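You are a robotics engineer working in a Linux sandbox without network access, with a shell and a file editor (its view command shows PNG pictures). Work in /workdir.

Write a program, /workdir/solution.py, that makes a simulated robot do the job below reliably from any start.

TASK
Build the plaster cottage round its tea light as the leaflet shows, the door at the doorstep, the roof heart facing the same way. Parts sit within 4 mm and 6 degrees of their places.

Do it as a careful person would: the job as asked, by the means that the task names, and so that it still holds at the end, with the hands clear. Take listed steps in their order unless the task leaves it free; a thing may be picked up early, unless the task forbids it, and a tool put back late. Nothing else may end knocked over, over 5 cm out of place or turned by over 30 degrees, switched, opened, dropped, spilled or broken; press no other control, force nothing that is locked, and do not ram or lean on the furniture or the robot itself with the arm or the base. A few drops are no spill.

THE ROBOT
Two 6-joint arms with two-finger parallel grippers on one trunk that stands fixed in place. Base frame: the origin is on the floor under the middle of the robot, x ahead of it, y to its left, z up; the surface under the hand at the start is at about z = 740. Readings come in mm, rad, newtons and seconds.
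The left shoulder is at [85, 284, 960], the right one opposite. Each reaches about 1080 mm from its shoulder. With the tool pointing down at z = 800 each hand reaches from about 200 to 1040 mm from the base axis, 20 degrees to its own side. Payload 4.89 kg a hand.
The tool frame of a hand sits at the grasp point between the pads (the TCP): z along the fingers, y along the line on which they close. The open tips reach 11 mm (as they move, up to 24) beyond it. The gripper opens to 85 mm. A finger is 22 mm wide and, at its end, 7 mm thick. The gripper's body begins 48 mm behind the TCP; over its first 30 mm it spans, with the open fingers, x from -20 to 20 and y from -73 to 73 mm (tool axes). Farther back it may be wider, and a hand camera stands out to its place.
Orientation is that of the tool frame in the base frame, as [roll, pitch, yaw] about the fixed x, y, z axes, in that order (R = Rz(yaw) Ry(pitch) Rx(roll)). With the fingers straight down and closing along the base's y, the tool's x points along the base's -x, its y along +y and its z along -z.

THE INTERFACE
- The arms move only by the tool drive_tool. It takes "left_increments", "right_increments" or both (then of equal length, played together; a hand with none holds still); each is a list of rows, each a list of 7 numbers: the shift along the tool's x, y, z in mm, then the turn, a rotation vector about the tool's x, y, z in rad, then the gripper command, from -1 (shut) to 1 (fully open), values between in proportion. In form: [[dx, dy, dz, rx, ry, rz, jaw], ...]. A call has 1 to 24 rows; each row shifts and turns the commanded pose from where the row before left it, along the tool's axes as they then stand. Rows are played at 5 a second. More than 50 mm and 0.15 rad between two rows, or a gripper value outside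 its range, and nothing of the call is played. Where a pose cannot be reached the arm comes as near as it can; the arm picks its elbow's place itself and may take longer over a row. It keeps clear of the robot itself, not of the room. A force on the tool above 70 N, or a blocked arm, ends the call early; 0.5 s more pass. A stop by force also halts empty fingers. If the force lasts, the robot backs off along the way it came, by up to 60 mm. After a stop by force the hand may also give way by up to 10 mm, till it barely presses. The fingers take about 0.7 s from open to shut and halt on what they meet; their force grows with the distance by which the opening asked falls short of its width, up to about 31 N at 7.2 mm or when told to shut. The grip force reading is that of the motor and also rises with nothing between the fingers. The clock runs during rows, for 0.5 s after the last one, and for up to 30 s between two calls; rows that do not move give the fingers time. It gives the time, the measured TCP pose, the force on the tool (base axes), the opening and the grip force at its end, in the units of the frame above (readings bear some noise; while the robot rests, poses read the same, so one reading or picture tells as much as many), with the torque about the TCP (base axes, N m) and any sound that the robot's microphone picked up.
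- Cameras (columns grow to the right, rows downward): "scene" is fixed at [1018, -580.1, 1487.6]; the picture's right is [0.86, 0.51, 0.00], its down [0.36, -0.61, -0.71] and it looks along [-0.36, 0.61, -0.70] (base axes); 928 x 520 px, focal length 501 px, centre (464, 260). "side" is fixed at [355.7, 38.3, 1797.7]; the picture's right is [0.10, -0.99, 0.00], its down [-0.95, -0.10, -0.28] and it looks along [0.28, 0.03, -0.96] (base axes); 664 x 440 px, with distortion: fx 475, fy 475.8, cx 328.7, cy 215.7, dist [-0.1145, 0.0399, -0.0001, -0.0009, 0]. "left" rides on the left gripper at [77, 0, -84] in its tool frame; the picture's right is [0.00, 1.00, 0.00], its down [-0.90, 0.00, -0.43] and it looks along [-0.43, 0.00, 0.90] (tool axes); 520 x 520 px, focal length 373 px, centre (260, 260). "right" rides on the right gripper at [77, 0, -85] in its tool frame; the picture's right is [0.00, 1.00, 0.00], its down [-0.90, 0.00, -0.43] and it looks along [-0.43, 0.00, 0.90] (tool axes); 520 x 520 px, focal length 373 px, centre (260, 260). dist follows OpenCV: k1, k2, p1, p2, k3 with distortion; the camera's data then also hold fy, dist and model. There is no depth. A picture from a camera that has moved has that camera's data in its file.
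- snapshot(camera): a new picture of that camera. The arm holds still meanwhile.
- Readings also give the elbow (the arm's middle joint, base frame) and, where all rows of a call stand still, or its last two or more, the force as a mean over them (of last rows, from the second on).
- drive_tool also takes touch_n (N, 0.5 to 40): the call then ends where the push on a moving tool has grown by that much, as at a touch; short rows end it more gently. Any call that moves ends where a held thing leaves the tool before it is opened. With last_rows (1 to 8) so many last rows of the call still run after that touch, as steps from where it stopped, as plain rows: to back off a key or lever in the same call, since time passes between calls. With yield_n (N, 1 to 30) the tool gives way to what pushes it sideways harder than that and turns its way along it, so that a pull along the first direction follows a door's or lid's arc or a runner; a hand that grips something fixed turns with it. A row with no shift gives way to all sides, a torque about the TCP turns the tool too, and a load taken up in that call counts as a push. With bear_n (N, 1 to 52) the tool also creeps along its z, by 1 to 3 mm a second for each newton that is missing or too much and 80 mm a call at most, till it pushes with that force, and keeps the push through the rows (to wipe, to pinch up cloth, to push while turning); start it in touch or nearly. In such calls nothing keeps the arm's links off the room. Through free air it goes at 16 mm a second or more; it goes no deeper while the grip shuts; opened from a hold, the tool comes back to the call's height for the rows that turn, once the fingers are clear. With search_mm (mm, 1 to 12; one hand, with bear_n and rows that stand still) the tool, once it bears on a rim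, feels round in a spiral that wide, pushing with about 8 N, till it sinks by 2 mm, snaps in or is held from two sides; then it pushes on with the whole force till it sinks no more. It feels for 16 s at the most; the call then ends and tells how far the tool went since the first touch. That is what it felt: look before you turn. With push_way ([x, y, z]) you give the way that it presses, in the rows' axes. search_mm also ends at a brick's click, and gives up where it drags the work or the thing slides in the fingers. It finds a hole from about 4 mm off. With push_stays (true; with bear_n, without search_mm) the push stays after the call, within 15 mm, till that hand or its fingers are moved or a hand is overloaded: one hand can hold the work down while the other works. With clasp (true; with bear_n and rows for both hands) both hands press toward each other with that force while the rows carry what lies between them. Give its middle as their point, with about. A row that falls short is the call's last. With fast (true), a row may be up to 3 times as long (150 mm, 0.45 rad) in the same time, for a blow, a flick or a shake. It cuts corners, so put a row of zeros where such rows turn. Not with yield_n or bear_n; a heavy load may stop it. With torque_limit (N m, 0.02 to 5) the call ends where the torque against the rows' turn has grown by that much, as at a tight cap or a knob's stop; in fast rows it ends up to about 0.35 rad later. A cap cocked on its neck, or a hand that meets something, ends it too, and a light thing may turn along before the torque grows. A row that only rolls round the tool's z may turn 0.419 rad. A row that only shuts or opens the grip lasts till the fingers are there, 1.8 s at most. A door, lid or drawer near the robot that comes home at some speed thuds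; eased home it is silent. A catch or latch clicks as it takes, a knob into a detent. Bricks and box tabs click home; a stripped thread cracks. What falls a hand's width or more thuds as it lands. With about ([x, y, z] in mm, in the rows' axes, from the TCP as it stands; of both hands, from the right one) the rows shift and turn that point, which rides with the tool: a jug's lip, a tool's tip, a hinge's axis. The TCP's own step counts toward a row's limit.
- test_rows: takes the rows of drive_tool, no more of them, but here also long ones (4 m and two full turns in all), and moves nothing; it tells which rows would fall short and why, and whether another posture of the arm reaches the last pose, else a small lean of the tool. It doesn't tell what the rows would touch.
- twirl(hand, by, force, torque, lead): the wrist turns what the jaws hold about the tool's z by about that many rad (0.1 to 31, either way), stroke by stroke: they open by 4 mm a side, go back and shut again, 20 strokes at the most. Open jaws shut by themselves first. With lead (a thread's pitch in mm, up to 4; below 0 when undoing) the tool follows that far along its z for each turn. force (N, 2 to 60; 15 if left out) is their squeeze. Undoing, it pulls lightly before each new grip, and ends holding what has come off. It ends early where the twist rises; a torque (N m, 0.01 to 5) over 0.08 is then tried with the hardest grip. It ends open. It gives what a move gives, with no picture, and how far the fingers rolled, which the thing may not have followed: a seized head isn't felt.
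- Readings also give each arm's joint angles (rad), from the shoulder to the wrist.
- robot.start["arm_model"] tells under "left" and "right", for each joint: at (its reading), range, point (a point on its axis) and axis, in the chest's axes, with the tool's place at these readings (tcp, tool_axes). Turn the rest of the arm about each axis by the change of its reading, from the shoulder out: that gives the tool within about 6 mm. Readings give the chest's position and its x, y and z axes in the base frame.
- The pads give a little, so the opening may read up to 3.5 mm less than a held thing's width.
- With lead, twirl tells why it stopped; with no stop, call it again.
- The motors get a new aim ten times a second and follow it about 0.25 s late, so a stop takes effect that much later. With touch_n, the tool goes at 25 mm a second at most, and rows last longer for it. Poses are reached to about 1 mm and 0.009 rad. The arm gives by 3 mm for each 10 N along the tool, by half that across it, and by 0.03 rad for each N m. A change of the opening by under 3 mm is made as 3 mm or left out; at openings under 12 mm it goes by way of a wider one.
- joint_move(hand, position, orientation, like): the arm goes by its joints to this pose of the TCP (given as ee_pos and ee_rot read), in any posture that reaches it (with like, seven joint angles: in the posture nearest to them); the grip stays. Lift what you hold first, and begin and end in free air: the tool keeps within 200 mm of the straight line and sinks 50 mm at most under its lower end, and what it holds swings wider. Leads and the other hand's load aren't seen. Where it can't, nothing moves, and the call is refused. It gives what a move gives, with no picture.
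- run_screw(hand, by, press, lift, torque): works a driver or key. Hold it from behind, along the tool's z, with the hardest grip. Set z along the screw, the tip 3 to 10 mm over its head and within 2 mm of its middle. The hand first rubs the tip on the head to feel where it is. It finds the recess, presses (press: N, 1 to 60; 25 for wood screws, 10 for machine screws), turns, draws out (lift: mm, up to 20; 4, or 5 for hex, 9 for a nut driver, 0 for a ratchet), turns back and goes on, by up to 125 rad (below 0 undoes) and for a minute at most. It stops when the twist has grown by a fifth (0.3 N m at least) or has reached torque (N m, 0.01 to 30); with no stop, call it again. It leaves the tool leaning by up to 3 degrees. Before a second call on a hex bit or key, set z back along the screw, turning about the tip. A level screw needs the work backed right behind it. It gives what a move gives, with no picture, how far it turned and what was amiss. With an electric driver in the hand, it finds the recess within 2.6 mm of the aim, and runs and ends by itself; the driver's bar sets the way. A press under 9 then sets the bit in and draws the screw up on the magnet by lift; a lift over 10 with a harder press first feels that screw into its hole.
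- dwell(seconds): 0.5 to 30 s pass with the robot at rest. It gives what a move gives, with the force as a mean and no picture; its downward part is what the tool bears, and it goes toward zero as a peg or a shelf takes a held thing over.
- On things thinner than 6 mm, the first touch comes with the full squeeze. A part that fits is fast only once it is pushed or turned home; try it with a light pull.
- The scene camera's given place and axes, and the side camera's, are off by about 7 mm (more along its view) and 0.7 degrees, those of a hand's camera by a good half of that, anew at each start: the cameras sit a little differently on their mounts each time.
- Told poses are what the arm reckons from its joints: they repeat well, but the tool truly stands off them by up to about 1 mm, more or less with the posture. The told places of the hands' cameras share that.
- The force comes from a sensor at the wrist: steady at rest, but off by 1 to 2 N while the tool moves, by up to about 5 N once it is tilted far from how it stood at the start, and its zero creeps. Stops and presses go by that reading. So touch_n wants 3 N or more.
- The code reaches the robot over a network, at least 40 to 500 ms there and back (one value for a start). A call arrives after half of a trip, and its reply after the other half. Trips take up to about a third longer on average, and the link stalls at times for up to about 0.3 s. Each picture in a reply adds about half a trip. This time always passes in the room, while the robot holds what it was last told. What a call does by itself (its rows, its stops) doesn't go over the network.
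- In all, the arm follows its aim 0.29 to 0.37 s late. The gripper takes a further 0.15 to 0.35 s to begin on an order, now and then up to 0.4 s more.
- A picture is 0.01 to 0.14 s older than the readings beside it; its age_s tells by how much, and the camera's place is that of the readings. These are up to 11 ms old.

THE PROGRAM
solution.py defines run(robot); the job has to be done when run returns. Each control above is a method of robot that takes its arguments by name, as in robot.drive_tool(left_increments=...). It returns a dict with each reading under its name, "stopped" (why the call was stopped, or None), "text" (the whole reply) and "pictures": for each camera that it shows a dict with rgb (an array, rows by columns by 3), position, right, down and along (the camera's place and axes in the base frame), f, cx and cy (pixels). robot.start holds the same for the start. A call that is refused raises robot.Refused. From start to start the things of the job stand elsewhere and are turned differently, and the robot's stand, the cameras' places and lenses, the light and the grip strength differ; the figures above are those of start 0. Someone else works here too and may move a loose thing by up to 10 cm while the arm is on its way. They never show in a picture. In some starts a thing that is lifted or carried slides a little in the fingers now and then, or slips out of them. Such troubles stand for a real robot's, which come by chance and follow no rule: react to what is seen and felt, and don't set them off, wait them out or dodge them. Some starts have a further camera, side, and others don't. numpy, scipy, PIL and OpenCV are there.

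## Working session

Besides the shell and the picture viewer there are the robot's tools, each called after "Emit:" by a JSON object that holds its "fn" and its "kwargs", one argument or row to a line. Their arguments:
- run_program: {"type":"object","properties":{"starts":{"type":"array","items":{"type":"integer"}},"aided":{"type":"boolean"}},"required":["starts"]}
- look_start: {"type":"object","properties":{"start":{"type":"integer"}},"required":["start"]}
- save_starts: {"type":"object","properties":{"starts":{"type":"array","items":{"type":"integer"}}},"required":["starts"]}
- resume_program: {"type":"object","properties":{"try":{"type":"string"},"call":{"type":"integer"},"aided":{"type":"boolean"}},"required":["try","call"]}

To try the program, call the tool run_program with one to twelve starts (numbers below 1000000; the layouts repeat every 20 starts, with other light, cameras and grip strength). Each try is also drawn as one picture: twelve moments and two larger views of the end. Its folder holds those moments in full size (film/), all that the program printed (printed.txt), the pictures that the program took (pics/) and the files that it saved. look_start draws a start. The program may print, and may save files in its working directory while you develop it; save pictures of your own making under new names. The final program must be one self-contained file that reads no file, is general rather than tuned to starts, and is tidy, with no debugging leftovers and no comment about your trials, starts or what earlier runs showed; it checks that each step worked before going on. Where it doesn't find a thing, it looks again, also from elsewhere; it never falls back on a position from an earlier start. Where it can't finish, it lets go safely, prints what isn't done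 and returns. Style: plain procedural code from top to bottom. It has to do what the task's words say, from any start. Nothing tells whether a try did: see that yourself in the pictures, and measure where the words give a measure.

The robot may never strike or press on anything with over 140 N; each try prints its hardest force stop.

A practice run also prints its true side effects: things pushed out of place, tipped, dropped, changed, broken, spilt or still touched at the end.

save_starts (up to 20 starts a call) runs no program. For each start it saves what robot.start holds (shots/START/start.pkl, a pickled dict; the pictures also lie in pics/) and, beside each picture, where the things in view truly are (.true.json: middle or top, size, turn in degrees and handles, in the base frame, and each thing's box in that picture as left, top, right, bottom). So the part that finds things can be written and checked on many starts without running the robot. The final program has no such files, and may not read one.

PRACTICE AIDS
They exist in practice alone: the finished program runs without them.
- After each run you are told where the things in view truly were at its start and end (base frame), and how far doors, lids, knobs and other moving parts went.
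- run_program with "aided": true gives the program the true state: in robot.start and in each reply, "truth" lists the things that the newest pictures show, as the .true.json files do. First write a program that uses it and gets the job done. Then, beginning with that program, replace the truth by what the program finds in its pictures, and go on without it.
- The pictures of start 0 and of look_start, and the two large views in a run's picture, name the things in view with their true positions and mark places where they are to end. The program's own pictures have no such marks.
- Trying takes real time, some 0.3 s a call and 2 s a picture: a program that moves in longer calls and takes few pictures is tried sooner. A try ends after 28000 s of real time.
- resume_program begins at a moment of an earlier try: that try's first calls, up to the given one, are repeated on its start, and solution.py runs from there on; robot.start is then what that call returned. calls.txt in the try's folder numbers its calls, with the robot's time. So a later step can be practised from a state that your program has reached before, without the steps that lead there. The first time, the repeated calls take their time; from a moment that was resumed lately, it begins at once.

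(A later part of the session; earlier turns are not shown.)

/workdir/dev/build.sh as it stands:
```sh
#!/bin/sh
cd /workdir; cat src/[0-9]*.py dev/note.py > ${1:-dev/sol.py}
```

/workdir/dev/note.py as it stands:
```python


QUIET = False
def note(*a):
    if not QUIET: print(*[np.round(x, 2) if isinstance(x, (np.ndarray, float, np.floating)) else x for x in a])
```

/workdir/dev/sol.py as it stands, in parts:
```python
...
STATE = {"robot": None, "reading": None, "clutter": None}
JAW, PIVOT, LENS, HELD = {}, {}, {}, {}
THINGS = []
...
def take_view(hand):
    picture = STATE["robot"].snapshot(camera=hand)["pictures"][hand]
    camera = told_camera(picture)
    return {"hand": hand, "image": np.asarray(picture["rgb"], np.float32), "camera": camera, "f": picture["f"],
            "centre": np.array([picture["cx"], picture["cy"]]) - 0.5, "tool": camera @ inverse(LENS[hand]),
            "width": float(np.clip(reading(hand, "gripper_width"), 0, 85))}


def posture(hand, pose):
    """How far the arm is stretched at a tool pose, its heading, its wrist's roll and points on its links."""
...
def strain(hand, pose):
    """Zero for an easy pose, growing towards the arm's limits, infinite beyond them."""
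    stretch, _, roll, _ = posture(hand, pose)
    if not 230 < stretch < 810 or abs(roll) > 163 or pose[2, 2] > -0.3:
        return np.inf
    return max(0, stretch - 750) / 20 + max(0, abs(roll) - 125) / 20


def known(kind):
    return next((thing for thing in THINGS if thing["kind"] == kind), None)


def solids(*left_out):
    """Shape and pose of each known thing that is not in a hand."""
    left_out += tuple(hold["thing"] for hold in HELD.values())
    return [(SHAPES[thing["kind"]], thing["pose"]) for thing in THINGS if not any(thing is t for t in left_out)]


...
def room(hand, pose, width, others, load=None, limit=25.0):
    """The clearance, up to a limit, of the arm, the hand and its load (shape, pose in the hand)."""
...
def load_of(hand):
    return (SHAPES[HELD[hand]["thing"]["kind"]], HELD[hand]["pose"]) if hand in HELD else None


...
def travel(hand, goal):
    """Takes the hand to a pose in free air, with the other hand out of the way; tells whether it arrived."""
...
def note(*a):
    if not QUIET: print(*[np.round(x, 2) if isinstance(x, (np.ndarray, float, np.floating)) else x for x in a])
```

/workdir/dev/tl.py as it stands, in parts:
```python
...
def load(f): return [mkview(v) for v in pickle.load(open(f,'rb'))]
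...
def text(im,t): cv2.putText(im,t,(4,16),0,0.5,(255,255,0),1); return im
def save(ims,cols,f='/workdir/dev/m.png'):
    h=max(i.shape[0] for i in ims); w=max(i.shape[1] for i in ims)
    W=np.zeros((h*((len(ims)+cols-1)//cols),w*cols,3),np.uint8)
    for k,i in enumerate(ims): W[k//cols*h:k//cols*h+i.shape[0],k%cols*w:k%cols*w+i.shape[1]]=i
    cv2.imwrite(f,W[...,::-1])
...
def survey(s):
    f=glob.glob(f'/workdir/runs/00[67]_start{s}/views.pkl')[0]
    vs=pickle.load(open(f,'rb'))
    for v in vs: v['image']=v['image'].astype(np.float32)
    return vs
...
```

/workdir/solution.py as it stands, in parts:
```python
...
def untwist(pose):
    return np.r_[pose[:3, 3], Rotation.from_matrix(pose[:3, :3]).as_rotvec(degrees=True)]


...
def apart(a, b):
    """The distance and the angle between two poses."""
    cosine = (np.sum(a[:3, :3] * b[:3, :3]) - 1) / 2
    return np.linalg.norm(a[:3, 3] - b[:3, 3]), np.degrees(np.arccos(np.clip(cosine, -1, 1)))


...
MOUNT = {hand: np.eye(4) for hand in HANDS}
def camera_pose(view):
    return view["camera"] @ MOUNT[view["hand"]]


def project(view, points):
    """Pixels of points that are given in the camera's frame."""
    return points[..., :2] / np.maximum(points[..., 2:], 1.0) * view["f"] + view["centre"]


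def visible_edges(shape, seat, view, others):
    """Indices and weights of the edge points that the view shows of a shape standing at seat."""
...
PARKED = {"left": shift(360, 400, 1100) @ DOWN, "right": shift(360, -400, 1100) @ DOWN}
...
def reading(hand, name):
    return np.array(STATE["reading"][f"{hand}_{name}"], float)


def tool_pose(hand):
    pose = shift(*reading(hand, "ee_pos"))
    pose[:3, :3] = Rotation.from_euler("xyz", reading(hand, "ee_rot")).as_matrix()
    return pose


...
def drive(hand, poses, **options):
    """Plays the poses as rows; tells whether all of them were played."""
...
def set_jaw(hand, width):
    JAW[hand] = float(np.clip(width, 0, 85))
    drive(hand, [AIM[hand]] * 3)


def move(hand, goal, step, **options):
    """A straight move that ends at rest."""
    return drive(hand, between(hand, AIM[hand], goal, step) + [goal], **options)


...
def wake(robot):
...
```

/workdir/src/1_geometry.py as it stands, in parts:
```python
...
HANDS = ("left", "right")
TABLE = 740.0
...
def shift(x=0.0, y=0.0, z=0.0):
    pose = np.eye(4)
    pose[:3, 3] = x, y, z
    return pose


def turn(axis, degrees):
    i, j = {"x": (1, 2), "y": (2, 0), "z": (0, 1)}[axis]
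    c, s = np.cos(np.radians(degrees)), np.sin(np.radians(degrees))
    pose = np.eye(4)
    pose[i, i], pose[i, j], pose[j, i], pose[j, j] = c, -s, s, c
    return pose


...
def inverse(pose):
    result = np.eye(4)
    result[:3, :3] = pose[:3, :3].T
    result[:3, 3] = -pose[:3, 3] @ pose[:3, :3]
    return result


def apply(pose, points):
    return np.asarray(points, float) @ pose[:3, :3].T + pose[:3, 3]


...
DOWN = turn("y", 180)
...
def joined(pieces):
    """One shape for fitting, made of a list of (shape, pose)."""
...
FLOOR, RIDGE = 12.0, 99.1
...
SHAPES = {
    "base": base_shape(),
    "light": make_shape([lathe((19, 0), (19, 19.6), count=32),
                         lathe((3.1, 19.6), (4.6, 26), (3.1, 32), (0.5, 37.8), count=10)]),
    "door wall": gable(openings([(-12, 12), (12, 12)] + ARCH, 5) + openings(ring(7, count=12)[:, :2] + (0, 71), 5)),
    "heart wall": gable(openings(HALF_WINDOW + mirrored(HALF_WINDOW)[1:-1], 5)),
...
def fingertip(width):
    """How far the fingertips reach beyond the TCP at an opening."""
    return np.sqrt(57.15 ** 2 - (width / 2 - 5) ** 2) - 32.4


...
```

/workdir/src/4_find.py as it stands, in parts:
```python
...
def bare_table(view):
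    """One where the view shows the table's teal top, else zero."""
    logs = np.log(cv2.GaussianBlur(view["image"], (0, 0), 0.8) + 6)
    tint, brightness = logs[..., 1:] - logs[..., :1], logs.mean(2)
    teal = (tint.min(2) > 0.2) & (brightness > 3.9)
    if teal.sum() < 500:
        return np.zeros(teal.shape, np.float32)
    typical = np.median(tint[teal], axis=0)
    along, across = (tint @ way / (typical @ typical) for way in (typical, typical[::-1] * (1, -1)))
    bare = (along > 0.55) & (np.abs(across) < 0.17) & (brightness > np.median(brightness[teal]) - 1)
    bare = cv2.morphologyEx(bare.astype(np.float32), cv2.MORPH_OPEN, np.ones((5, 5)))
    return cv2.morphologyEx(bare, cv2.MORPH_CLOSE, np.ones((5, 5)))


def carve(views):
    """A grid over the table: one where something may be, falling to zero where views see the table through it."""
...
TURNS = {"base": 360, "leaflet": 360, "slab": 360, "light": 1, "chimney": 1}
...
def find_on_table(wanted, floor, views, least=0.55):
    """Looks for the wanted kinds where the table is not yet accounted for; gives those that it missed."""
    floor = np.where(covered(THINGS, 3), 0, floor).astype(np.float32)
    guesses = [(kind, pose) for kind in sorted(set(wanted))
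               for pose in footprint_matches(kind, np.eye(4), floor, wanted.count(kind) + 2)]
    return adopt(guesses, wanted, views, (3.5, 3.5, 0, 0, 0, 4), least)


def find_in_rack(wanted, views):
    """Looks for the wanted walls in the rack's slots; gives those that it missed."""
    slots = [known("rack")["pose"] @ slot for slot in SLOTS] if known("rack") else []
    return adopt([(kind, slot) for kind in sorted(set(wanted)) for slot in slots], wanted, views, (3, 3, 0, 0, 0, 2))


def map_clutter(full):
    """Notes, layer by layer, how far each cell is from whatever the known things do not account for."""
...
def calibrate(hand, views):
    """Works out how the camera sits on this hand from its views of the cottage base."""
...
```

```bash
cd /workdir && python3 - <<'EOF'
s=open('src/4_find.py').read()
s=s.replace("bare = (along > 0.55) & (np.abs(across) < 0.17) &","bare = (along > 0.55) & (along < 1.3) & (np.abs(across) < 0.14) &")
open('src/4_find.py','w').write(s)
EOF
cat > src/5_survey.py <<'EOF'


# ---------------------------------------------------------------- looking round

SURVEY = {"right": [(470, -330, 0, 0), (620, -250, 140, 0), (760, -320, 0, 10), (760, -60, 0, 10),
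                    (740, -40, -100, 0), (500, -40, -70, 0)],
          "left": [(470, 120, 30, 0), (740, 120, -30, 10), (700, 180, 100, 0), (760, 360, -10, 10),
                   (640, 300, -140, 0), (450, 330, -10, 0)]}
WALLS = ("door wall", "heart wall", "side wall")


def overview(variant):
    """Views of the whole table from high up; each variant looks from other places."""
    views = []
    for hand, stations in SURVEY.items():
        for x, y, yaw, pitch in stations:
            aside = np.array([np.sin(2.0 * variant), np.sin(3.7 * variant)])
            station = shift(x + 25 * aside[0], y + 40 * aside[1], TABLE + 360) @ turn("z", yaw * (1 - aside[0] ** 2 / 3))
            if travel(hand, station @ turn("y", -pitch) @ DOWN):
                views.append(take_view(hand))
    return views


def views_of(hand, point, count, distance):
    """Views of a point from up to count sides."""
    stations = []
    for yaw in range(0, 360, 30):
        for lean in (0, 15, 30):
            pose = shift(*point) @ turn("y", -lean) @ turn("z", yaw) @ DOWN @ shift(z=-distance)
            if strain(hand, pose) < 2 and room(hand, pose, JAW[hand], solids(), load_of(hand)) > 15:
                stations.append((posture(hand, pose)[2], yaw, pose))
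                break
    stations.sort(key=lambda station: station[0])
    chosen = np.unique(np.linspace(0, len(stations) - 1, min(count, len(stations))).round().astype(int))
    return [take_view(hand) for k in chosen if travel(hand, stations[k][2])]


def calibrate_cameras(views):
    """Finds the base roughly, then each camera's mount from far and near views of it."""
    full = carve(views)
    THINGS.clear()
    find_on_table(["leaflet"] * 2, full[0], views, 0.3)
    if find_on_table(["base"], full[0], views, 0.3):
        return False
    map_clutter(full)
    for hand in HANDS:
        calibrate(hand, views)
        if calibrate(hand, views + views_of(hand, apply(known("base")["pose"], (0, 0, 20)), 4, 140)) < 3:
            return False
    return True


def take_stock(views):
    """Finds everything anew; what is built stays with the base, what is held stays in the hand."""
    full, before = carve(views), known("base")
    kept = [thing for thing in THINGS if thing.get("step")] + [hold["thing"] for hold in HELD.values()]
    wanted = [step["kind"] for step in STEPS]
    for thing in kept:
        wanted.remove(thing["kind"])
    earlier = list(THINGS)
    THINGS.clear()
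    find_on_table(["leaflet"] * 2, full[0], views, 0.4)
    find_on_table(["base", "rack"], full[0], views, 0.35)
    if not known("base"):
        THINGS[:] = earlier
        return False
    for thing in kept:
        thing["pose"] = known("base")["pose"] @ inverse(before["pose"]) @ thing["pose"]
    THINGS.extend(kept)
    missing = find_in_rack([kind for kind in wanted if kind in WALLS], views)
    missing = find_on_table(missing + [kind for kind in wanted if kind not in WALLS] + ["mould"] * 2, full[0], views)
    map_clutter(full)
    note("stock", [(t["kind"], *np.round(t["pose"][:2, 3]).tolist(), round(float(t["support"]), 2)) for t in THINGS], "missing", missing)  #DEV
    return True
EOF
cat > src/6_plan.py <<'EOF'


# ---------------------------------------------------------------- planning a grip

SLAB_SEAT = shift(48.1, 0, FLOOR + 63.4) @ turn("y", 35) @ shift(-24.4, 0, -5)
# Each step: the part, its seat on the base, the walls that it has to fit, and the heights
# above the seat at which it enters something.
STEPS = [
    {"name": "tea light", "kind": "light", "seat": shift(z=FLOOR), "fits": (), "entries": (8,)},
    {"name": "door wall", "kind": "door wall", "seat": shift(0, -45.1, FLOOR), "fits": (), "entries": (8,)},
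    {"name": "heart wall", "kind": "heart wall", "seat": shift(0, 45.1, FLOOR), "fits": (), "entries": (8,)},
    *({"name": f"{name} side wall", "kind": "side wall", "seat": turn("z", yaw) @ shift(40, 0, FLOOR) @ turn("z", 90),
       "fits": WALLS[:2], "entries": (73, 8)} for name, yaw in (("first", 0), ("second", 180))),
    *({"name": f"{name} roof slab", "kind": "slab", "seat": turn("z", yaw) @ SLAB_SEAT,
       "fits": WALLS[:2], "entries": (9,)} for name, yaw in (("first", 0), ("second", 180))),
    {"name": "ridge beam", "kind": "beam", "seat": shift(z=FLOOR + RIDGE), "fits": WALLS[:2], "entries": (25.4,)},
    {"name": "roof heart", "kind": "heart", "seat": shift(0, -45.1, FLOOR + RIDGE + 13),
     "fits": WALLS[:1], "entries": (12.4,)},
    {"name": "chimney", "kind": "chimney", "seat": shift(0, 45.1, FLOOR + RIDGE + 13),
     "fits": WALLS[1:2], "entries": (12.4,)},
]
# Each grip: its middle, the turn of its closing line from the part's y, its width, how far
# the fingertips may pass the middle, and how much it is disliked.
GRIPS = {
    "light": [((0, 0, 15), 0, 38, 5.5, 0)],
    "door wall": [((0, 0, 76), 0, 10, 14, 0)],
    "heart wall": [((0, 0, 76), 0, 10, 14, 0)],
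    "side wall": [((0, 0, 54), 0, 10, 12, 0)],
    "slab": [((5, 0, 19), 0, 21.8, 6, 0)],
    "beam": [((0, 0, 8), 90, 28, 6, 0)],
    "heart": [((0, 0, 35), 0, 11.8, 10, 0), ((0, 0, 40), 90, 35.8, 10, 3)],
    "chimney": [((0, 0, 29), 0, 23.5, 10, 0)],
}
OPENING, RELEASE, LOOK = 16, 9, 70


def seat_of(step):
    """Where a step's part belongs, given how the walls that it has to fit have come to stand."""
    base = known("base")["pose"]
    offsets = [(inverse(base) @ thing["pose"] - thing["step"]["seat"])[:2, 3]
               for thing in THINGS if thing.get("step") and thing["kind"] in step["fits"]]
    x, y = np.mean(offsets, axis=0) if offsets else (0, 0)
    return base @ shift(0 if step["kind"] == "side wall" else x, y) @ step["seat"]


def likenesses(kind):
    """The turns that leave a part looking the same."""
    return [turn("z", yaw) for yaw in range(0, 360, max(15, TURNS.get(kind, 180)))]


def effort(hand, pose):
    """How awkward a tool pose is for an arm; infinite where it cannot work at and above it."""
    lean = np.degrees(np.arccos(np.clip(-pose[2, 2], -1, 1)))
    if lean > 52 or abs(pose[2, 1]) > 0.3:
        return np.inf
    across = max(0, -pose[1, 3] if hand == "left" else pose[1, 3])
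    return (max(strain(hand, pose), strain(hand, shift(z=LOOK) @ pose)) + (lean / 25) ** 2 + across / 200
            + abs(posture(hand, pose)[2]) / 300)


def best_end(hand, choices, grasp, width, others, shape):
    """The cost and the part's pose of the easiest of the choices at which the hand has room."""
    best = (np.inf, None)
    for cost, pose in choices:
        if cost >= best[0]:
            break
        tool = pose @ grasp
        if room(hand, tool, width, others + [(shape, pose)], limit=2) > 1.1:
            space = min(room(hand, shift(z=9) @ tool, width, others, limit=8),
                        room(hand, shift(z=LOOK) @ tool, 85, others, limit=12) - 4)
            if space > 0 and cost + (8 - space) / 2 < best[0]:
                best = (cost + (8 - space) / 2, pose)
    return best


def plan_grip(thing, start, goal):
    """The easiest hand and grip to take a part from one pose to another, or None."""
    kind, others, options, best = thing["kind"], solids(thing), [], {"cost": np.inf}
    for hand, grip, lean, flip in itertools.product(HANDS, GRIPS[kind], range(-180, 180, 9), (0, 180)):
        middle, yaw, width, depth, dislike = grip
        grasp = (shift(*middle) @ turn("z", yaw) @ turn("y", lean) @ DOWN @ turn("z", flip)
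                 @ shift(z=depth - fingertip(width)))
        ends = [sorted(((effort(hand, pose @ same @ grasp), pose @ same) for same in likenesses(kind)),
                       key=lambda choice: choice[0]) for pose in (start, goal)]
        options.append((dislike + ends[0][0][0] + ends[1][0][0], dislike, hand, grasp, width, ends))
    for least, dislike, hand, deepest, width, ends in sorted(options, key=lambda option: option[0]):
        for back in (0, 1.5, 3, 4.5, 6.5, 8.5):
            if least + back / 4 >= best["cost"]:
                break
            grasp = deepest @ shift(z=-back)
            taking, source = best_end(hand, ends[0], grasp, width + OPENING, others, SHAPES[kind])
            if taking < np.inf:
                leaving, target = best_end(hand, ends[1], grasp, width + RELEASE, others, SHAPES[kind])
                if dislike + back / 4 + taking + leaving < best["cost"]:
                    best = {"cost": dislike + back / 4 + taking + leaving, "hand": hand, "pose": grasp,
                            "width": width, "source": source, "likeness": inverse(goal) @ target}
    return best if best["cost"] < np.inf else None
EOF
cat > dev/p1.py <<'EOF'
from tl import *
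def setup(s):
    th,cl,m=pickle.load(open(f'/workdir/dev/found{s}.pkl','rb'))
    THINGS[:]=th; cl=cl.copy(); cl[:,:45,:120]=600; STATE['clutter']=cl
    st=pickle.load(open(f'/workdir/shots/{s}/start.pkl','rb'))
    for h in HANDS: PIVOT[h]=np.add(st['chest position'],st['arm_model'][h]['point'][0]); JAW[h]=85
if __name__=='__main__':
  for s in map(int,sys.argv[1:]):
    setup(s); out=[]; t=time.time()
    for step in STEPS:
        goal=seat_of(step)
        plans=[(plan_grip(th,th['pose'],goal),th) for th in THINGS if th['kind']==step['kind'] and not th.get('step')]
        ok=[p for p in plans if p[0]]
        if not ok: out.append(step['kind']+' NONE'); th=plans[0][1]
        else:
            p,th=min(ok,key=lambda p:p[0]['cost'])
            l=[np.degrees(np.arccos(-(T@p['pose'])[2,2])) for T in (p['source'],goal@p['likeness'])]
            out.append(f"{p['hand'][0]}{p['cost']:.1f}({l[0]:.0f},{l[1]:.0f})")
        th['pose']=goal; th['step']=step
    print(s,round(time.time()-t),' '.join(out),flush=True)
EOF
sh dev/build.sh; export OMP_NUM_THREADS=1; (python3 dev/p1.py $(seq 0 9) > /tmp/a.txt & python3 dev/p1.py $(seq 10 19) > /tmp/b.txt; wait); cat /tmp/a.txt /tmp/b.txt
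```

```text
0 2 r0.5(9,9) l1.5(18,18) l0.6(9,9) l2.9(9,9) l0.5(0,0) r8.6(45,10) l1.8(9,26) l2.8(18,18) r2.4(27,27) r1.9(18,18)
1 2 r0.3(nan,0) l0.4(0,0) l0.4(0,0) l0.3(0,0) l0.3(0,0) r2.1(9,26) l2.8(9,26) r0.4(0,0) r0.7(0,0) l0.0(0,0)
2 2 l0.3(9,9) l0.5(0,0) l0.5(0,0) l0.3(0,0) l0.3(0,0) r2.1(9,26) r2.7(18,17) r0.6(nan,0) r0.6(0,0) r0.3(0,0)
3 2 l0.0(0,nan) l0.5(0,nan) l0.4(0,nan) l0.3(0,nan) l0.3(0,nan) r2.0(9,26) r2.7(18,17) r0.5(0,nan) r0.5(0,nan) r0.3(0,nan)
4 2 r0.3(nan,0) l0.4(0,0) l0.3(0,0) l0.3(0,0) l0.4(nan,0) l2.4(9,26) r2.3(9,26) r0.4(0,0) r1.0(0,0) r0.2(0,0)
5 2 l0.3(9,9) l0.5(0,0) l0.5(0,0) l0.3(0,0) l0.3(0,0) r2.3(9,26) l2.5(18,17) r1.1(9,9) r1.1(9,9) r1.4(9,9)
6 2 l0.7(9,9) l0.5(0,0) l0.5(0,0) l0.3(0,0) l0.3(0,0) l2.2(9,26) slab NONE l0.9(0,0) r11.8(36,36) l0.0(0,0)
7 2 r0.8(9,9) l0.5(0,0) l0.5(0,0) l0.3(0,0) l0.4(0,0) l2.1(9,26) l2.5(9,26) r0.6(0,0) r0.8(0,0) l0.0(0,0)
8 2 r0.1(0,0) l0.5(nan,0) l0.4(0,0) l0.3(0,0) l0.4(0,0) l2.8(9,26) r1.9(9,26) r0.5(0,0) r0.3(0,0) r0.4(0,0)
9 2 r0.1(0,0) l0.5(0,0) l0.6(nan,0) l0.4(0,0) l0.4(0,0) l2.0(9,26) r2.2(18,17) r0.4(0,0) r0.6(9,9) l0.1(0,0)
10 2 r0.2(0,0) l0.5(0,0) l0.5(0,0) l0.3(nan,0) l0.4(0,0) r1.6(9,26) r2.2(9,26) r0.6(0,0) r0.6(0,0) l0.0(0,0)
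11 2 l0.2(0,0) l0.2(nan,0) l0.2(nan,0) l0.5(nan,0) l0.5(nan,0) l2.0(9,26) l4.6(27,8) l1.4(0,0) l5.0(18,18) l0.6(9,9)
12 2 l0.3(9,9) l0.5(0,0) l0.5(0,0) l0.3(0,0) l0.3(0,0) r2.1(9,26) r4.6(27,8) r0.6(0,0) r4.1(18,18) r0.6(9,9)
13 2 r2.7(18,18) l0.6(nan,0) l0.5(nan,0) l0.3(0,0) l0.3(0,0) r2.3(9,26) l2.4(0,35) r0.8(0,0) r0.7(0,0) r0.4(0,0)
14 2 l0.0(0,0) l0.6(0,0) l0.5(0,0) l0.3(0,0) l0.3(0,0) l2.1(9,26) r2.5(18,17) r0.5(0,0) r0.7(nan,0) r0.3(0,0)
15 2 r0.5(0,0) l0.2(0,0) l0.2(0,0) l0.4(0,0) l0.4(0,0) l1.9(9,26) l2.1(18,17) r0.8(0,0) r1.3(9,9) r0.3(0,0)
16 2 r0.2(0,0) l0.4(0,0) l0.4(0,0) l0.3(0,0) l0.3(0,0) r2.5(9,26) r2.0(9,26) r0.4(0,0) r0.5(0,0) r0.2(0,0)
17 2 r0.5(9,9) l0.4(0,0) l0.4(0,0) l0.4(0,0) l0.5(0,0) l2.4(9,26) r1.9(9,26) r0.5(0,0) r0.1(0,0) r0.4(0,0)
18 2 l0.1(0,0) l0.4(0,0) l0.5(0,0) l0.3(0,0) l0.3(0,0) r2.1(9,26) l2.3(9,26) r0.4(0,0) r0.9(9,9) r0.3(0,0)
19 2 r0.1(0,0) l0.5(0,0) l0.3(0,0) l0.5(0,0) l0.5(0,0) r2.3(18,17) l1.8(9,26) r0.5(0,0) r0.1(0,0) l0.0(0,0)/workdir/dev/p1.py:17: RuntimeWarning: invalid value encountered in arccos
  l=[np.degrees(np.arccos(-(T@p['pose'])[2,2])) for T in (p['source'],goal@p['likeness'])]
/workdir/dev/p1.py:17: RuntimeWarning: invalid value encountered in arccos
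  l=[np.degrees(np.arccos(-(T@p['pose'])[2,2])) for T in (p['source'],goal@p['likeness'])]
```

```bash
cd /workdir && cat > src/7_handle.py <<'EOF'


# ---------------------------------------------------------------- picking and placing

NUDGES = [(0, 0), (0, 0), (0, 0.9), (0, -0.9), (0.9, 0), (-0.9, 0), (1, 1), (-1, -1), (1, -1), (-1, 1),
          (0, 1.8), (0, -1.8), (1.8, 0), (-1.8, 0)]


def holds(hand):
    """Whether the fingers are still held apart by the part."""
    return hand in HELD and abs(reading(hand, "gripper_width") - HELD[hand]["grasp"]["width"] + 0.5) < 3.5


def held_pose(hand):
    return tool_pose(hand) @ HELD[hand]["pose"]


def steer(hand, goal, points):
    """Moves to a pose and corrects until points that ride with the tool are above their places."""
    for _ in range(4):
        if not move(hand, goal, 6, touch_n=6):
            return False
        error = np.abs(apply(tool_pose(hand), points) - apply(goal, points))[:, :2].max()
        note("steer", error)  #DEV
        if error < 0.45:
            break
    return True


def lift(hand, height):
    return move(hand, shift(z=height) @ tool_pose(hand), 8)


def measure_held(hand, view, wide=True):
    """Finds how the part sits in the fingers; tells whether it was seen there."""
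    hold = HELD[hand]
    seen, support = fit(SHAPES[hold["thing"]["kind"]], view["tool"] @ hold["pose"] @ inverse(hold["bias"]),
                        (3, 0.5, 3, 0.5, 4, 0.7), [view], solids(), view["tool"] @ shift(z=12), wide)
    note("held", support, untwist(inverse(view["tool"]) @ seen @ hold["bias"] @ inverse(hold["pose"])))  #DEV
    if support > 0.5:
        hold["pose"] = inverse(view["tool"]) @ seen @ hold["bias"]
    return support > 0.5


def measure_cottage(views, others):
    """Finds the base with all that is built on it; tells whether it was seen near where it was."""
    base = known("base")
    pieces = [base] + [thing for thing in THINGS if thing.get("step")]
    whole = joined([(SHAPES[thing["kind"]], inverse(base["pose"]) @ thing["pose"]) for thing in pieces])
    pose, support = fit(whole, base["pose"], (2, 2, 1, 0, 0, 1), views, solids(*pieces) + others)
    note("cottage", support, untwist(inverse(base["pose"]) @ pose), pose[2, 3])  #DEV
    if support > 0.5:
        change = pose @ inverse(base["pose"])
        for thing in pieces:
            thing["pose"] = change @ thing["pose"]
    return support > 0.5


def let_go(hand):
    """Opens the fingers a little, draws the hand up and opens it fully."""
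    hold = HELD.pop(hand)
    hold["thing"]["pose"] = tool_pose(hand) @ hold["pose"]
    set_jaw(hand, hold["grasp"]["width"] + RELEASE)
    lift(hand, LOOK)
    set_jaw(hand, 85)


def pick(thing, grasp):
    """Looks at a part, grips it and lifts it; tells whether it is in the hand."""
    hand, shape = grasp["hand"], SHAPES[thing["kind"]]
    thing["pose"] = grasp["source"]
    if not travel(hand, shift(z=LOOK) @ thing["pose"] @ grasp["pose"]):
        return False
    pose, support = fit(shape, thing["pose"], (3, 3, 0, 0, 0, 3), [take_view(hand)], solids(thing))
    note("pick", thing["kind"], hand, support, untwist(inverse(thing["pose"]) @ pose))  #DEV
    if support < 0.6:
        return False
    thing["pose"], goal = pose, pose @ grasp["pose"]
    JAW[hand] = grasp["width"] + OPENING
    drive(hand, [shift(z=LOOK - 10) @ goal] * 4)
    if not steer(hand, goal, [(0, 0, 15)]):
        lift(hand, LOOK)
        set_jaw(hand, 85)
        return False
    set_jaw(hand, 0)
    HELD[hand] = {"thing": thing, "grasp": grasp, "pose": inverse(tool_pose(hand)) @ pose, "bias": np.eye(4)}
    note("gripped", reading(hand, "gripper_width"), reading(hand, "force"))  #DEV
    if holds(hand):
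        measure_held(hand, take_view(hand))
        lift(hand, 35)
    if not holds(hand):
        let_go(hand)
    return hand in HELD


def lower(hand, seat):
    """Lowers the held part until it meets something; gives how far it then is above its seat."""
    height = np.inf
    for touch in (4, 7):
        move(hand, shift(z=seat[2, 3] - 4 - held_pose(hand)[2, 3]) @ tool_pose(hand), 1.5, touch_n=touch)
        height = held_pose(hand)[2, 3] - seat[2, 3]
        note("lowered", height, reading(hand, "force"), reading(hand, "torque"), untwist(inverse(seat) @ held_pose(hand)))  #DEV
        if height < 2 or height > 5:
            break
    return height


def insert(hand, step):
    """Brings the held part over its seat and eases it home; tells whether it got there."""
    hold = HELD[hand]
    shape, likeness = SHAPES[step["kind"]], hold["grasp"]["likeness"]
    foot = shape["corners"][shape["corners"][:, 2] < 1]

    def tool_at(height, nudge=(0, 0)):
        return shift(z=height) @ seat_of(step) @ shift(*nudge) @ likeness @ inverse(hold["pose"])

    def measure():
        view = take_view(hand)
        return (holds(hand) and measure_held(hand, view)
                and measure_cottage([view], [(shape, held_pose(hand))]))

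    if not (travel(hand, tool_at(step["entries"][0] + 18)) and measure()):
        return False
    for entry, next_entry in zip(step["entries"], step["entries"][1:] + (None,)):
        for nudge in NUDGES:
            steer(hand, tool_at(entry + 4, nudge), apply(hold["pose"], foot))
            if not measure():
                return False
            steer(hand, tool_at(entry + 3, nudge), apply(hold["pose"], foot))
            if next_entry is None:
                if lower(hand, seat_of(step)) < 2:
                    return True
            elif move(hand, tool_at(entry - 12, nudge), 1.5, touch_n=4):
                break
            lift(hand, seat_of(step)[2, 3] + entry + 4 - held_pose(hand)[2, 3])
        else:
            return False
    return False


def inspect(hand, thing, step):
    """Looks whether a part that was let go sits in its place, from more sides if need be."""
    shape, views = SHAPES[thing["kind"]], [take_view(hand)]
    for sigma in ((1.5, 1.5, 0, 0, 0, 2), (3, 3, 3, 4, 4, 4)):
        if measure_cottage(views, [(shape, thing["pose"])]):
            seat = seat_of(step)
            pose, support = fit(shape, seat, sigma, views, solids(thing), seat @ shift(*shape["middle"]))
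            distance, angle = apart(seat @ shift(*shape["middle"]), pose @ shift(*shape["middle"]))
            note("inspect", step["name"], support, untwist(inverse(seat) @ pose))  #DEV
            if support > 0.6 and distance < 3 and angle < 4:
                thing.update(pose=pose, step=step)
                return True
        views = views_of(hand, apply(thing["pose"], shape["middle"]), 3, 120)
    return False


def attempt(step):
    """One try at a step: takes a fitting part to its seat and checks it there."""
    plans = [(plan_grip(thing, thing["pose"], seat_of(step)), thing)
             for thing in THINGS if thing["kind"] == step["kind"] and not thing.get("step")]
    plans = [plan for plan in plans if plan[0]]
    if not plans:
        return False
    grasp, thing = min(plans, key=lambda plan: plan[0]["cost"])
    hand = grasp["hand"]
    if not pick(thing, grasp):
        return False
    if not insert(hand, step):
        raise SystemError("insert failed")
    let_go(hand)
    return inspect(hand, thing, step)


def run(robot):
    wake(robot)
    for hand in HANDS:
        move(hand, shift(z=TABLE + 360 - tool_pose(hand)[2, 3]) @ tool_pose(hand), 40)
    views = overview(0)
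    calibrate_cameras(views)
    take_stock(views)
    for step in STEPS:
        note("=====", step["name"], STATE["reading"]["time"])  #DEV
        for variant in range(1, 3):
            if attempt(step):
                break
            take_stock(overview(variant))
        else:
            print("Not done:", step["name"])
            break
    for hand in HANDS:
        travel(hand, PARKED[hand])
EOF
cat > dev/wrap.py <<'EOF'


import pickle, traceback, os
LOG = open("log.txt", "w")
VIEWS = []
FITS = []
def note(*a):
    print(*[np.round(x, 2) if isinstance(x, (np.ndarray, float, np.floating)) else x for x in a], file=LOG, flush=True)
np.set_printoptions(suppress=True, linewidth=200)
_take_view, _fit, _run = take_view, fit, run
def take_view(hand):
    v = _take_view(hand); v["n"] = len(VIEWS); v["time"] = STATE["reading"]["time"]
    VIEWS.append({**v, "image": v["image"].astype(np.uint8), "mount": MOUNT[hand].copy(),
                  "things": [(t["kind"], t["pose"].copy(), t.get("step", {}).get("name")) for t in THINGS],
                  "held": {h: (HELD[h]["thing"]["kind"], HELD[h]["pose"].copy()) for h in HELD}})
    note("  view", v["n"], hand, v["time"])
    return v
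def fit(shape, pose, sigma, views, others=(), frame=None, wide=True):
    r = _fit(shape, pose, sigma, views, others, frame, wide)
    if 0 < len(views) <= 4:
        for v in views:
            idx, w = visible_edges(shape, r[0], v, others)
            FITS.append((v["n"], next((k for k in SHAPES if SHAPES[k] is shape), "cottage"), r[1], pose, r[0],
                         project(v, apply(inverse(camera_pose(v)) @ r[0], shape["points"][idx])).astype(np.float32)))
    return r
def run(robot):
    try:
        _run(robot)
    except Exception:
        note(traceback.format_exc()); print("CRASH", traceback.format_exc()[-300:])
    note("end", STATE["reading"]["time"])
    pickle.dump((VIEWS, FITS), open("views.pkl", "wb"))
EOF
cat > dev/mk.sh <<'EOF'
#!/bin/sh
cd /workdir; sh dev/build.sh; cat src/[0-9]*.py dev/wrap.py > solution.py; python3 -c "import ast;ast.parse(open('/workdir/solution.py').read())"
EOF
cat > dev/v.py <<'EOF'
"""v.py run_start n n n : overlays of fits on views"""
import sys,pickle,glob,numpy as np,cv2
d=sorted(glob.glob(f'/workdir/runs/*{sys.argv[1]}'))[-1]
V,F=pickle.load(open(d+'/views.pkl','rb'))
ns=[]
for a in sys.argv[2:]:
    ns+= list(range(int(a.split('-')[0]),int(a.split('-')[1])+1)) if '-' in a else [int(a)]
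S=780 if len(ns)<=4 else 520 if len(ns)<=12 else 390
ims=[]
for n in ns:
    im=cv2.resize(V[n]['image'],(S,S),interpolation=cv2.INTER_CUBIC); s=S/520; t=str(n)
    last={f[1]:f for f in F if f[0]==n}
    for k,f in enumerate(last.values()):
        for q in f[5]: cv2.circle(im,tuple(np.rint(((q+.5)*s-.5)*8).astype(int)),7,[(255,0,0),(0,0,255),(255,160,0)][k%3],-1,cv2.LINE_AA,3)
        t+=f' {f[1]} {f[2]:.2f}'
    cv2.putText(im,t,(4,16),0,0.5,(255,255,0),1); ims.append(im)
cols=min(len(ims),2 if len(ns)<=4 else 3 if len(ns)<=9 else 4 if len(ns)<=12 else 5)
W=np.zeros((S*((len(ims)+cols-1)//cols),S*cols,3),np.uint8)
for k,i in enumerate(ims): W[k//cols*S:k//cols*S+S,k%cols*S:k%cols*S+S]=i
cv2.imwrite('/workdir/dev/m.png',W[...,::-1])
EOF
sh dev/mk.sh
```

```text
(no output)
```

Emit:
{"fn": "run_program", "kwargs": {
  "starts": [7],
  "aided": true
}}

```text
start 7: the program ran to its end; ended at 627 s after 316 calls; force stops 0; side effects: ct side1 broken; ct side0 is still touched; picture: runs/008_start7/film.png
truly, at the start (base frame, mm): cottage base middle [542.0, 93.0, 752.0], turned -90.0 degrees; battery tea light middle [896.0, -160.0, 759.0], turned -161.0 degrees; cottage heart wall middle [636.0, 389.0, 810.0], turned -80.0 degrees; cottage door wall middle [658.0, 259.0, 810.0], turned -80.0 degrees; cottage side wall middle [567.0, 377.0, 780.0], turned -80.0 degrees; cottage side wall middle [589.0, 247.0, 780.0], turned -80.0 degrees; cottage roof slab middle [526.0, -85.0, 754.0], turned 8.0 degrees; cottage roof slab middle [711.0, -49.0, 754.0], turned -8.0 degrees; cottage ridge beam middle [664.0, -213.0, 746.0], turned -101.0 degrees; cottage chimney middle [668.0, 101.0, 756.0], turned 178.0 degrees; cottage roof heart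 middle [721.0, -146.0, 764.0], turned -22.0 degrees; wall rack middle [612.0, 318.0, 749.0], turned -80.0 degrees; cottage leaflet middle [927.0, 132.0, 873.0], turned -88.0 degrees; pink mould half middle [569.0, -367.0, 750.0], turned -87.0 degrees; blue mould half middle [669.0, -367.0, 749.0], turned -87.0 degrees
truly, at the end (base frame, mm): cottage base middle [542.0, 93.0, 752.0], turned -90.0 degrees; battery tea light middle [541.0, 93.0, 771.0], turned -146.0 degrees; cottage heart wall middle [592.0, 93.0, 814.0], turned 90.0 degrees; cottage door wall middle [484.0, 93.0, 814.0], turned -90.0 degrees; cottage side wall middle [546.0, 52.0, 807.0], turned 180.0 degrees; cottage side wall middle [-7849.0, 4450.0, -59968.0], turned 0.0 degrees; cottage roof slab middle [526.0, -85.0, 754.0], turned 8.0 degrees; cottage roof slab middle [711.0, -49.0, 754.0], turned -8.0 degrees; cottage ridge beam middle [664.0, -213.0, 746.0], turned -101.0 degrees; cottage chimney middle [668.0, 101.0, 756.0], turned 178.0 degrees; cottage roof heart middle [721.0, -146.0, 764.0], turned -22.0 degrees; wall rack middle [612.0, 318.0, 749.0], turned -80.0 degrees; cottage leaflet middle [927.0, 132.0, 873.0], turned -88.0 degrees; pink mould half middle [569.0, -367.0, 750.0], turned -87.0 degrees; blue mould half middle [669.0, -367.0, 749.0], turned -87.0 degrees
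CRASH Traceback (most recent call last):
  File "solution.py", line 1095, in run
    _run(robot)
    ~~~~^^^^^^^
  File "solution.py", line 1060, in run
    if attempt(step):
       ~~~~~~~^^^^^^
  File "solution.py", line 1045, in attempt
    raise SystemError("insert failed")
SystemError: insert failed
```

```bash
cd /workdir; ls runs/008_start7; grep -v "^  view\|^steer" runs/008_start7/log.txt | cut -c1-220 | head -120
```

```text
calls.txt
film
film.png
log.txt
pics
printed.txt
solution.py
views.pkl
calibrate left 4 [-6.26  1.76 -5.47 -0.21 -0.12 -0.17 -0.43  0.25 -1.11] 0.15
calibrate left 8 [-5.65  2.39 -5.46 -0.14 -0.18 -0.18 -0.15  0.02 -0.02] 0.16
calibrate right 3 [ 0.51  0.03 -8.76 -0.41 -0.12  0.29 -1.46  1.28  0.03] 0.22
no way right [542.28  94.58 900.  ]
no way right [542.28  94.58 900.  ]
no way right [542.28  94.58 900.  ]
no way right [542.28  94.58 900.  ]
calibrate right 3 [ 0.76 -0.33 -9.15 -0.44 -0.15  0.27 -0.26 -0.05 -0.  ] 0.24
stock [('leaflet', 928.0, 132.0, 0.79), ('leaflet', 934.0, -574.0, 0.72), ('base', 541.0, 93.0, 0.92), ('rack', 611.0, 318.0, 0.76), ('side wall', 566.0, 377.0, 0.97), ('side wall', 588.0, 247.0, 0.95), ('door wall', 657
===== tea light 110.2
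pick light right 0.98 [-2.43  0.79  0.    0.    0.   -0.04]
gripped 38.0 [-0.8  0.3  0.2]
held 0.81 [-0.17  1.37  0.73 -0.21 -1.13  0.  ]
held 0.93 [-0.9   0.32 -0.56  0.17  2.79 -0.07]
cottage 0.99 [ 0.44 -2.09  0.63  0.    0.   -0.13] 740.63
held 0.97 [-0.01  0.04 -0.1   0.09  0.16 -0.04]
cottage 0.96 [-0.1  -0.26  0.03  0.    0.    0.01] 740.66
stopped right stopped in row 11 (right hand): the force on the tool changed by as much as was asked; the commanded pose now lies on the row's line, as far along as the tool got [535.9  89.6 785.3] [-0.5  0.6  0.2]
lowered 0.3 [-0.5  0.6  0.2] [-0.06 -0.19 -0.02] [ -0.43  -0.14   0.3    0.43  -0.26 120.16]
cottage 0.99 [ 0.07  0.4  -0.05  0.    0.   -0.01] 740.61
inspect tea light 0.94 [-0.   -0.96  0.    0.    0.    0.01]
===== door wall 162.6
pick door wall left 0.98 [0.15 0.04 0.   0.   0.   0.11]
gripped 10.0 [ 0.4 -0.2  0. ]
held 0.98 [ 0.2  -0.14 -0.54 -0.1   0.1   0.31]
held 0.95 [ 0.02  0.08  0.18 -0.12 -0.07 -0.26]
cottage 0.97 [-0.18  1.96 -0.77  0.    0.    0.13] 739.84
held 0.94 [ 0.02  0.02 -0.13 -0.01  0.39  0.05]
cottage 0.98 [-0.09  0.03  0.09  0.    0.   -0.15] 739.93
stopped left stopped in row 6 (left hand): the force on the tool changed by as much as was asked; the commanded pose now lies on the row's line, as far along as the tool got [496.2  93.4 845.4] [ 0.6 -0.1  0.1]
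lowered 7.36 [ 0.6 -0.1  0.1] [0.07 0.03 0.01] [ -0.04   0.03   7.36  -0.16  -0.01 179.79]
held 0.96 [-0.15  0.13  0.64  0.01  0.27 -0.06]
cottage 0.96 [ 0.25 -0.04 -0.06  0.    0.   -0.02] 739.86
stopped left stopped in row 5 (left hand): the force on the tool changed by as much as was asked; the commanded pose now lies on the row's line, as far along as the tool got [496.1  93.  845.7] [0.8 0.1 0.1]
lowered 7.09 [0.8 0.1 0.1] [ 0.09  0.   -0.04] [ -0.12   0.09   7.09   0.26   0.01 179.75]
held 0.97 [-0.09  0.05  0.12  0.02  0.29 -0.07]
cottage 0.97 [ 0.06  0.08 -0.    0.    0.    0.1 ] 739.86
stopped left stopped in row 5 (left hand): the force on the tool changed by as much as was asked; the commanded pose now lies on the row's line, as far along as the tool got [497.1  93.1 845.8] [-0.4  0.6  0.6]
lowered 7.07 [-0.4  0.6  0.6] [-0.08 -0.04  0.01] [ -0.02   1.2    7.07   0.01  -0.14 179.84]
held 0.91 [ 0.15 -0.06 -0.27  0.08 -1.19  0.23]
cottage 0.97 [-0.29 -0.12 -0.33  0.    0.   -0.08] 739.54
stopped left stopped in row 4 (left hand): the force on the tool changed by as much as was asked; the commanded pose now lies on the row's line, as far along as the tool got [495.   93.5 846.9] [-0.2  0.  -0.4]
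lowered 8.77 [-0.2  0.  -0.4] [-0.02  0.    0.  ] [ -0.47  -0.96   8.77   0.29  -0.02 179.8 ]
held 0.97 [-0.    0.03 -0.11  0.01  0.07 -0.09]
cottage 0.97 [-0.19  0.19  0.57  0.    0.    0.06] 740.11
stopped left stopped in row 10 (left hand): the force on the tool changed by as much as was asked; the commanded pose now lies on the row's line, as far along as the tool got [496.4  92.9 838.6] [-0.2  0.2  0. ]
lowered 0.01 [-0.2  0.2  0. ] [ 0.03 -0.04 -0.01] [   0.77    0.44    0.01    0.24    0.18 -179.65]
cottage 0.98 [ 0.3  -0.3  -0.45  0.    0.    0.04] 739.66
inspect door wall 0.96 [ 0.97 -0.45 -0.    0.    0.    0.27]
===== heart wall 254.0
pick heart wall left 0.98 [-0.48 -0.36  0.    0.    0.   -0.08]
gripped 10.0 [0.  0.3 0.2]
held 0.84 [ 1.24  0.68  1.79  0.05 -1.62 -0.09]
held 0.92 [ 0.14 -0.14  1.13  0.1   1.19 -0.47]
cottage 0.94 [-0.33 -0.16  0.44  0.    0.   -0.02] 740.1
held 0.95 [ 0.01  0.05  0.   -0.12 -0.02  0.08]
cottage 0.94 [ 0.25  0.    0.05  0.    0.   -0.1 ] 740.16
stopped left stopped in row 5 (left hand): the force on the tool changed by as much as was asked; the commanded pose now lies on the row's line, as far along as the tool got [585.8  91.9 850.5] [-0.1 -0.1 -0.3]
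lowered 8.24 [-0.1 -0.1 -0.3] [ 0.03 -0.05  0.  ] [ -0.24   0.31   8.24  -0.08  -0.14 179.97]
held 0.96 [-0.01 -0.    0.    0.02  0.    0.01]
cottage 0.93 [-0.02 -0.14  0.06  0.    0.   -0.01] 740.21
stopped left stopped in row 5 (left hand): the force on the tool changed by as much as was asked; the commanded pose now lies on the row's line, as far along as the tool got [585.1  91.3 850.5] [-0.7  0.1 -0.3]
lowered 8.19 [-0.7  0.1 -0.3] [-0.05 -0.12  0.01] [  0.47  -0.27   8.19  -0.16  -0.12 179.97]
held 0.95 [ 0.01 -0.01 -0.01  0.02  0.01  0.01]
cottage 0.94 [-0.17  0.35  0.1   0.    0.    0.08] 740.32
stopped left stopped in row 5 (left hand): the force on the tool changed by as much as was asked; the commanded pose now lies on the row's line, as far along as the tool got [586.8  91.2 849.6] [-0.6  0.  -0.1]
lowered 7.19 [-0.6  0.  -0.1] [ 0.01 -0.09  0.01] [  0.67   1.22   7.19  -0.06  -0.26 179.88]
held 0.95 [-0.01  0.    0.01 -0.   -0.   -0.01]
cottage 0.94 [ 0.19 -0.12 -0.27  0.    0.   -0.04] 740.05
stopped left stopped in row 5 (left hand): the force on the tool changed by as much as was asked; the commanded pose now lies on the row's line, as far along as the tool got [584.7  92.1 850.6] [-0.2 -0.3  0.2]
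lowered 8.45 [-0.2 -0.3  0.2] [ 0.05 -0.04  0.03] [ -0.24  -0.94   8.45  -0.24  -0.08 179.98]
held 0.95 [-0.01  0.01  0.01  0.03  0.01  0.05]
cottage 0.93 [-0.26 -0.07  0.1   0.    0.   -0.03] 740.15
stopped left stopped in row 5 (left hand): the force on the tool changed by as much as was asked; the commanded pose now lies on the row's line, as far along as the tool got [586.   91.1 850.1] [ 0.2 -0.1  0.3]
lowered 7.85 [ 0.2 -0.1  0.3] [-0.04 -0.06  0.  ] [   0.89    0.4     7.85    0.14    0.04 -179.58]
held 0.94 [ 0.01 -0.02  0.01 -0.   -0.01 -0.01]
cottage 0.93 [ 0.13 -0.02 -0.14  0.    0.    0.03] 740.01
stopped left stopped in row 5 (left hand): the force on the tool changed by as much as was asked; the commanded pose now lies on the row's line, as far along as the tool got [585.4  93.  850.4] [ 0.1 -0.4  0.2]
lowered 8.27 [ 0.1 -0.4  0.2] [0.05 0.02 0.  ] [ -1.09  -0.29   8.27  -0.15   0.05 179.88]
held 0.95 [ 0.02  0.   -0.04 -0.02 -0.   -0.07]
cottage 0.94 [-0.03 -0.05  0.44  0.    0.    0.04] 740.45
stopped left stopped in row 6 (left hand): the force on the tool changed by as much as was asked; the commanded pose now lies on the row's line, as far along as the tool got [587.1  91.4 849.7] [0.  0.2 0.5]
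lowered 7.16 [0.  0.2 0.5] [-0.03 -0.02 -0.02] [   0.9     1.32    7.16    0.52   -0.2  -179.69]
held 0.95 [-0.03  0.    0.03 -0.01  0.    0.06]
cottage 0.93 [ 0.12  0.23 -0.14  0.    0.   -0.04] 740.31
stopped left stopped in row 6 (left hand): the force on the tool changed by as much as was asked; the commanded pose now lies on the row's line, as far along as the tool got [584.2  92.2 850.5] [-0.2 -0.2  0.3]
lowered 8.07 [-0.2 -0.2  0.3] [ 0.03 -0.04  0.  ] [  -0.37   -1.88    8.07    0.16   -0.27 -179.71]
held 0.94 [ 0.    0.02  0.01 -0.01 -0.   -0.05]
cottage 0.92 [-0.21 -0.17 -0.26  0.    0.    0.06] 740.05
stopped left stopped in row 5 (left hand): the force on the tool changed by as much as was asked; the commanded pose now lies on the row's line, as far along as the tool got [584.3  91.5 850.4] [-0.6 -0.3 -0.2]
lowered 8.23 [-0.6 -0.3 -0.2] [ 0.03 -0.09  0.  ] [   0.67   -0.84    8.23    0.25    0.47 -179.72]
held 0.94 [ 0.01 -0.01 -0.02  0.01  0.01 -0.  ]
cottage 0.92 [ 0.14 -0.05  0.16  0.    0.   -0.09] 740.21
stopped left stopped in row 11 (left hand): the force on the tool changed by as much as was asked; the commanded pose now lies on the row's line, as far along as the tool got [586.3  92.8 842.3] [ 0.3 -1.1  0. ]
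lowered -0.0 [ 0.3 -1.1  0. ] [ 0.12 -0.12  0.03] [ -0.96   1.29  -0.    -0.15  -0.57 179.97]
cottage 0.96 [-0.04  0.23 -0.41  0.    0.   -0.01] 739.8
inspect heart wall 0.95 [-0.31 -0.31 -0.    0.    0.   -0.58]
===== first side wall 398.5
pick side wall left 1.0 [ 0.22  0.22  0.    0.    0.   -0.08]
gripped 10.0 [ 0.  -0.5 -0.4]
held 1.0 [ 0.56 -0.51 -0.15 -0.76 -0.01  0.15]
held 0.99 [-0.4   0.04  0.06  0.01  0.32 -0.37]
cottage 0.91 [0.09 0.31 0.42 0.   0.   0.  ] 740.22
held 0.99 [ 0.01  0.04  0.    0.01 -0.01 -0.05]
cottage 0.88 [-0.04 -0.08  0.26  0.    0.    0.  ] 740.48
held 0.95 [ 0.32  0.17  0.36  0.04 -1.12  0.23]
cottage 0.89 [-0.03  0.1  -0.46  0.    0.   -0.02] 740.02
lowered -3.59 [-0.3 -0.1  0. ] [ 0.02 -0.05  0.  ] [  -0.03   -0.31   -3.59   -0.06   -0.45 -179.8 ]
cottage 0.64 [0.19 0.08 0.29 0.   0.   0.39] 740.32
inspect first side wall 0.54 [ 0.05  3.36 -0.01  0.    0.   -0.14]
cottage 0.63 [-0.2  -0.16 -0.23  0.    0.    0.15] 740.08
inspect first side wall 0.5 [-2.25 -4.24  3.86 -0.68  1.35  1.28]
stock [('leaflet', 928.0, 132.0, 0.8), ('leaflet', 933.0, -575.0, 0.75), ('rack', 611.0, 318.0, 0.89), ('base', 541.0, 94.0, 0.78), ('door wall', 496.0, 93.0, 0.93), ('heart wall', 586.0, 94.0, 0.92), ('light', 540.0, 94
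pick side wall left 1.0 [-0.37 -0.4   0.    0.    0.   -0.06]
gripped 10.0 [ 0.  -0.1 -0.3]
held 0.95 [ 0.98  0.67  0.59  0.49 -1.14  0.46]
held 0.97 [-0.14 -0.07 -0.65 -0.33  1.37 -0.36]
cottage 0.63 [ 0.34  0.15 -0.12  0.    0.   -0.19] 739.88
held 0.94 [-0.09 -0.01  0.1  -0.18  0.01 -0.15]
cottage 0.62 [0.44 0.09 0.28 0.   0.   0.23] 740.16
```

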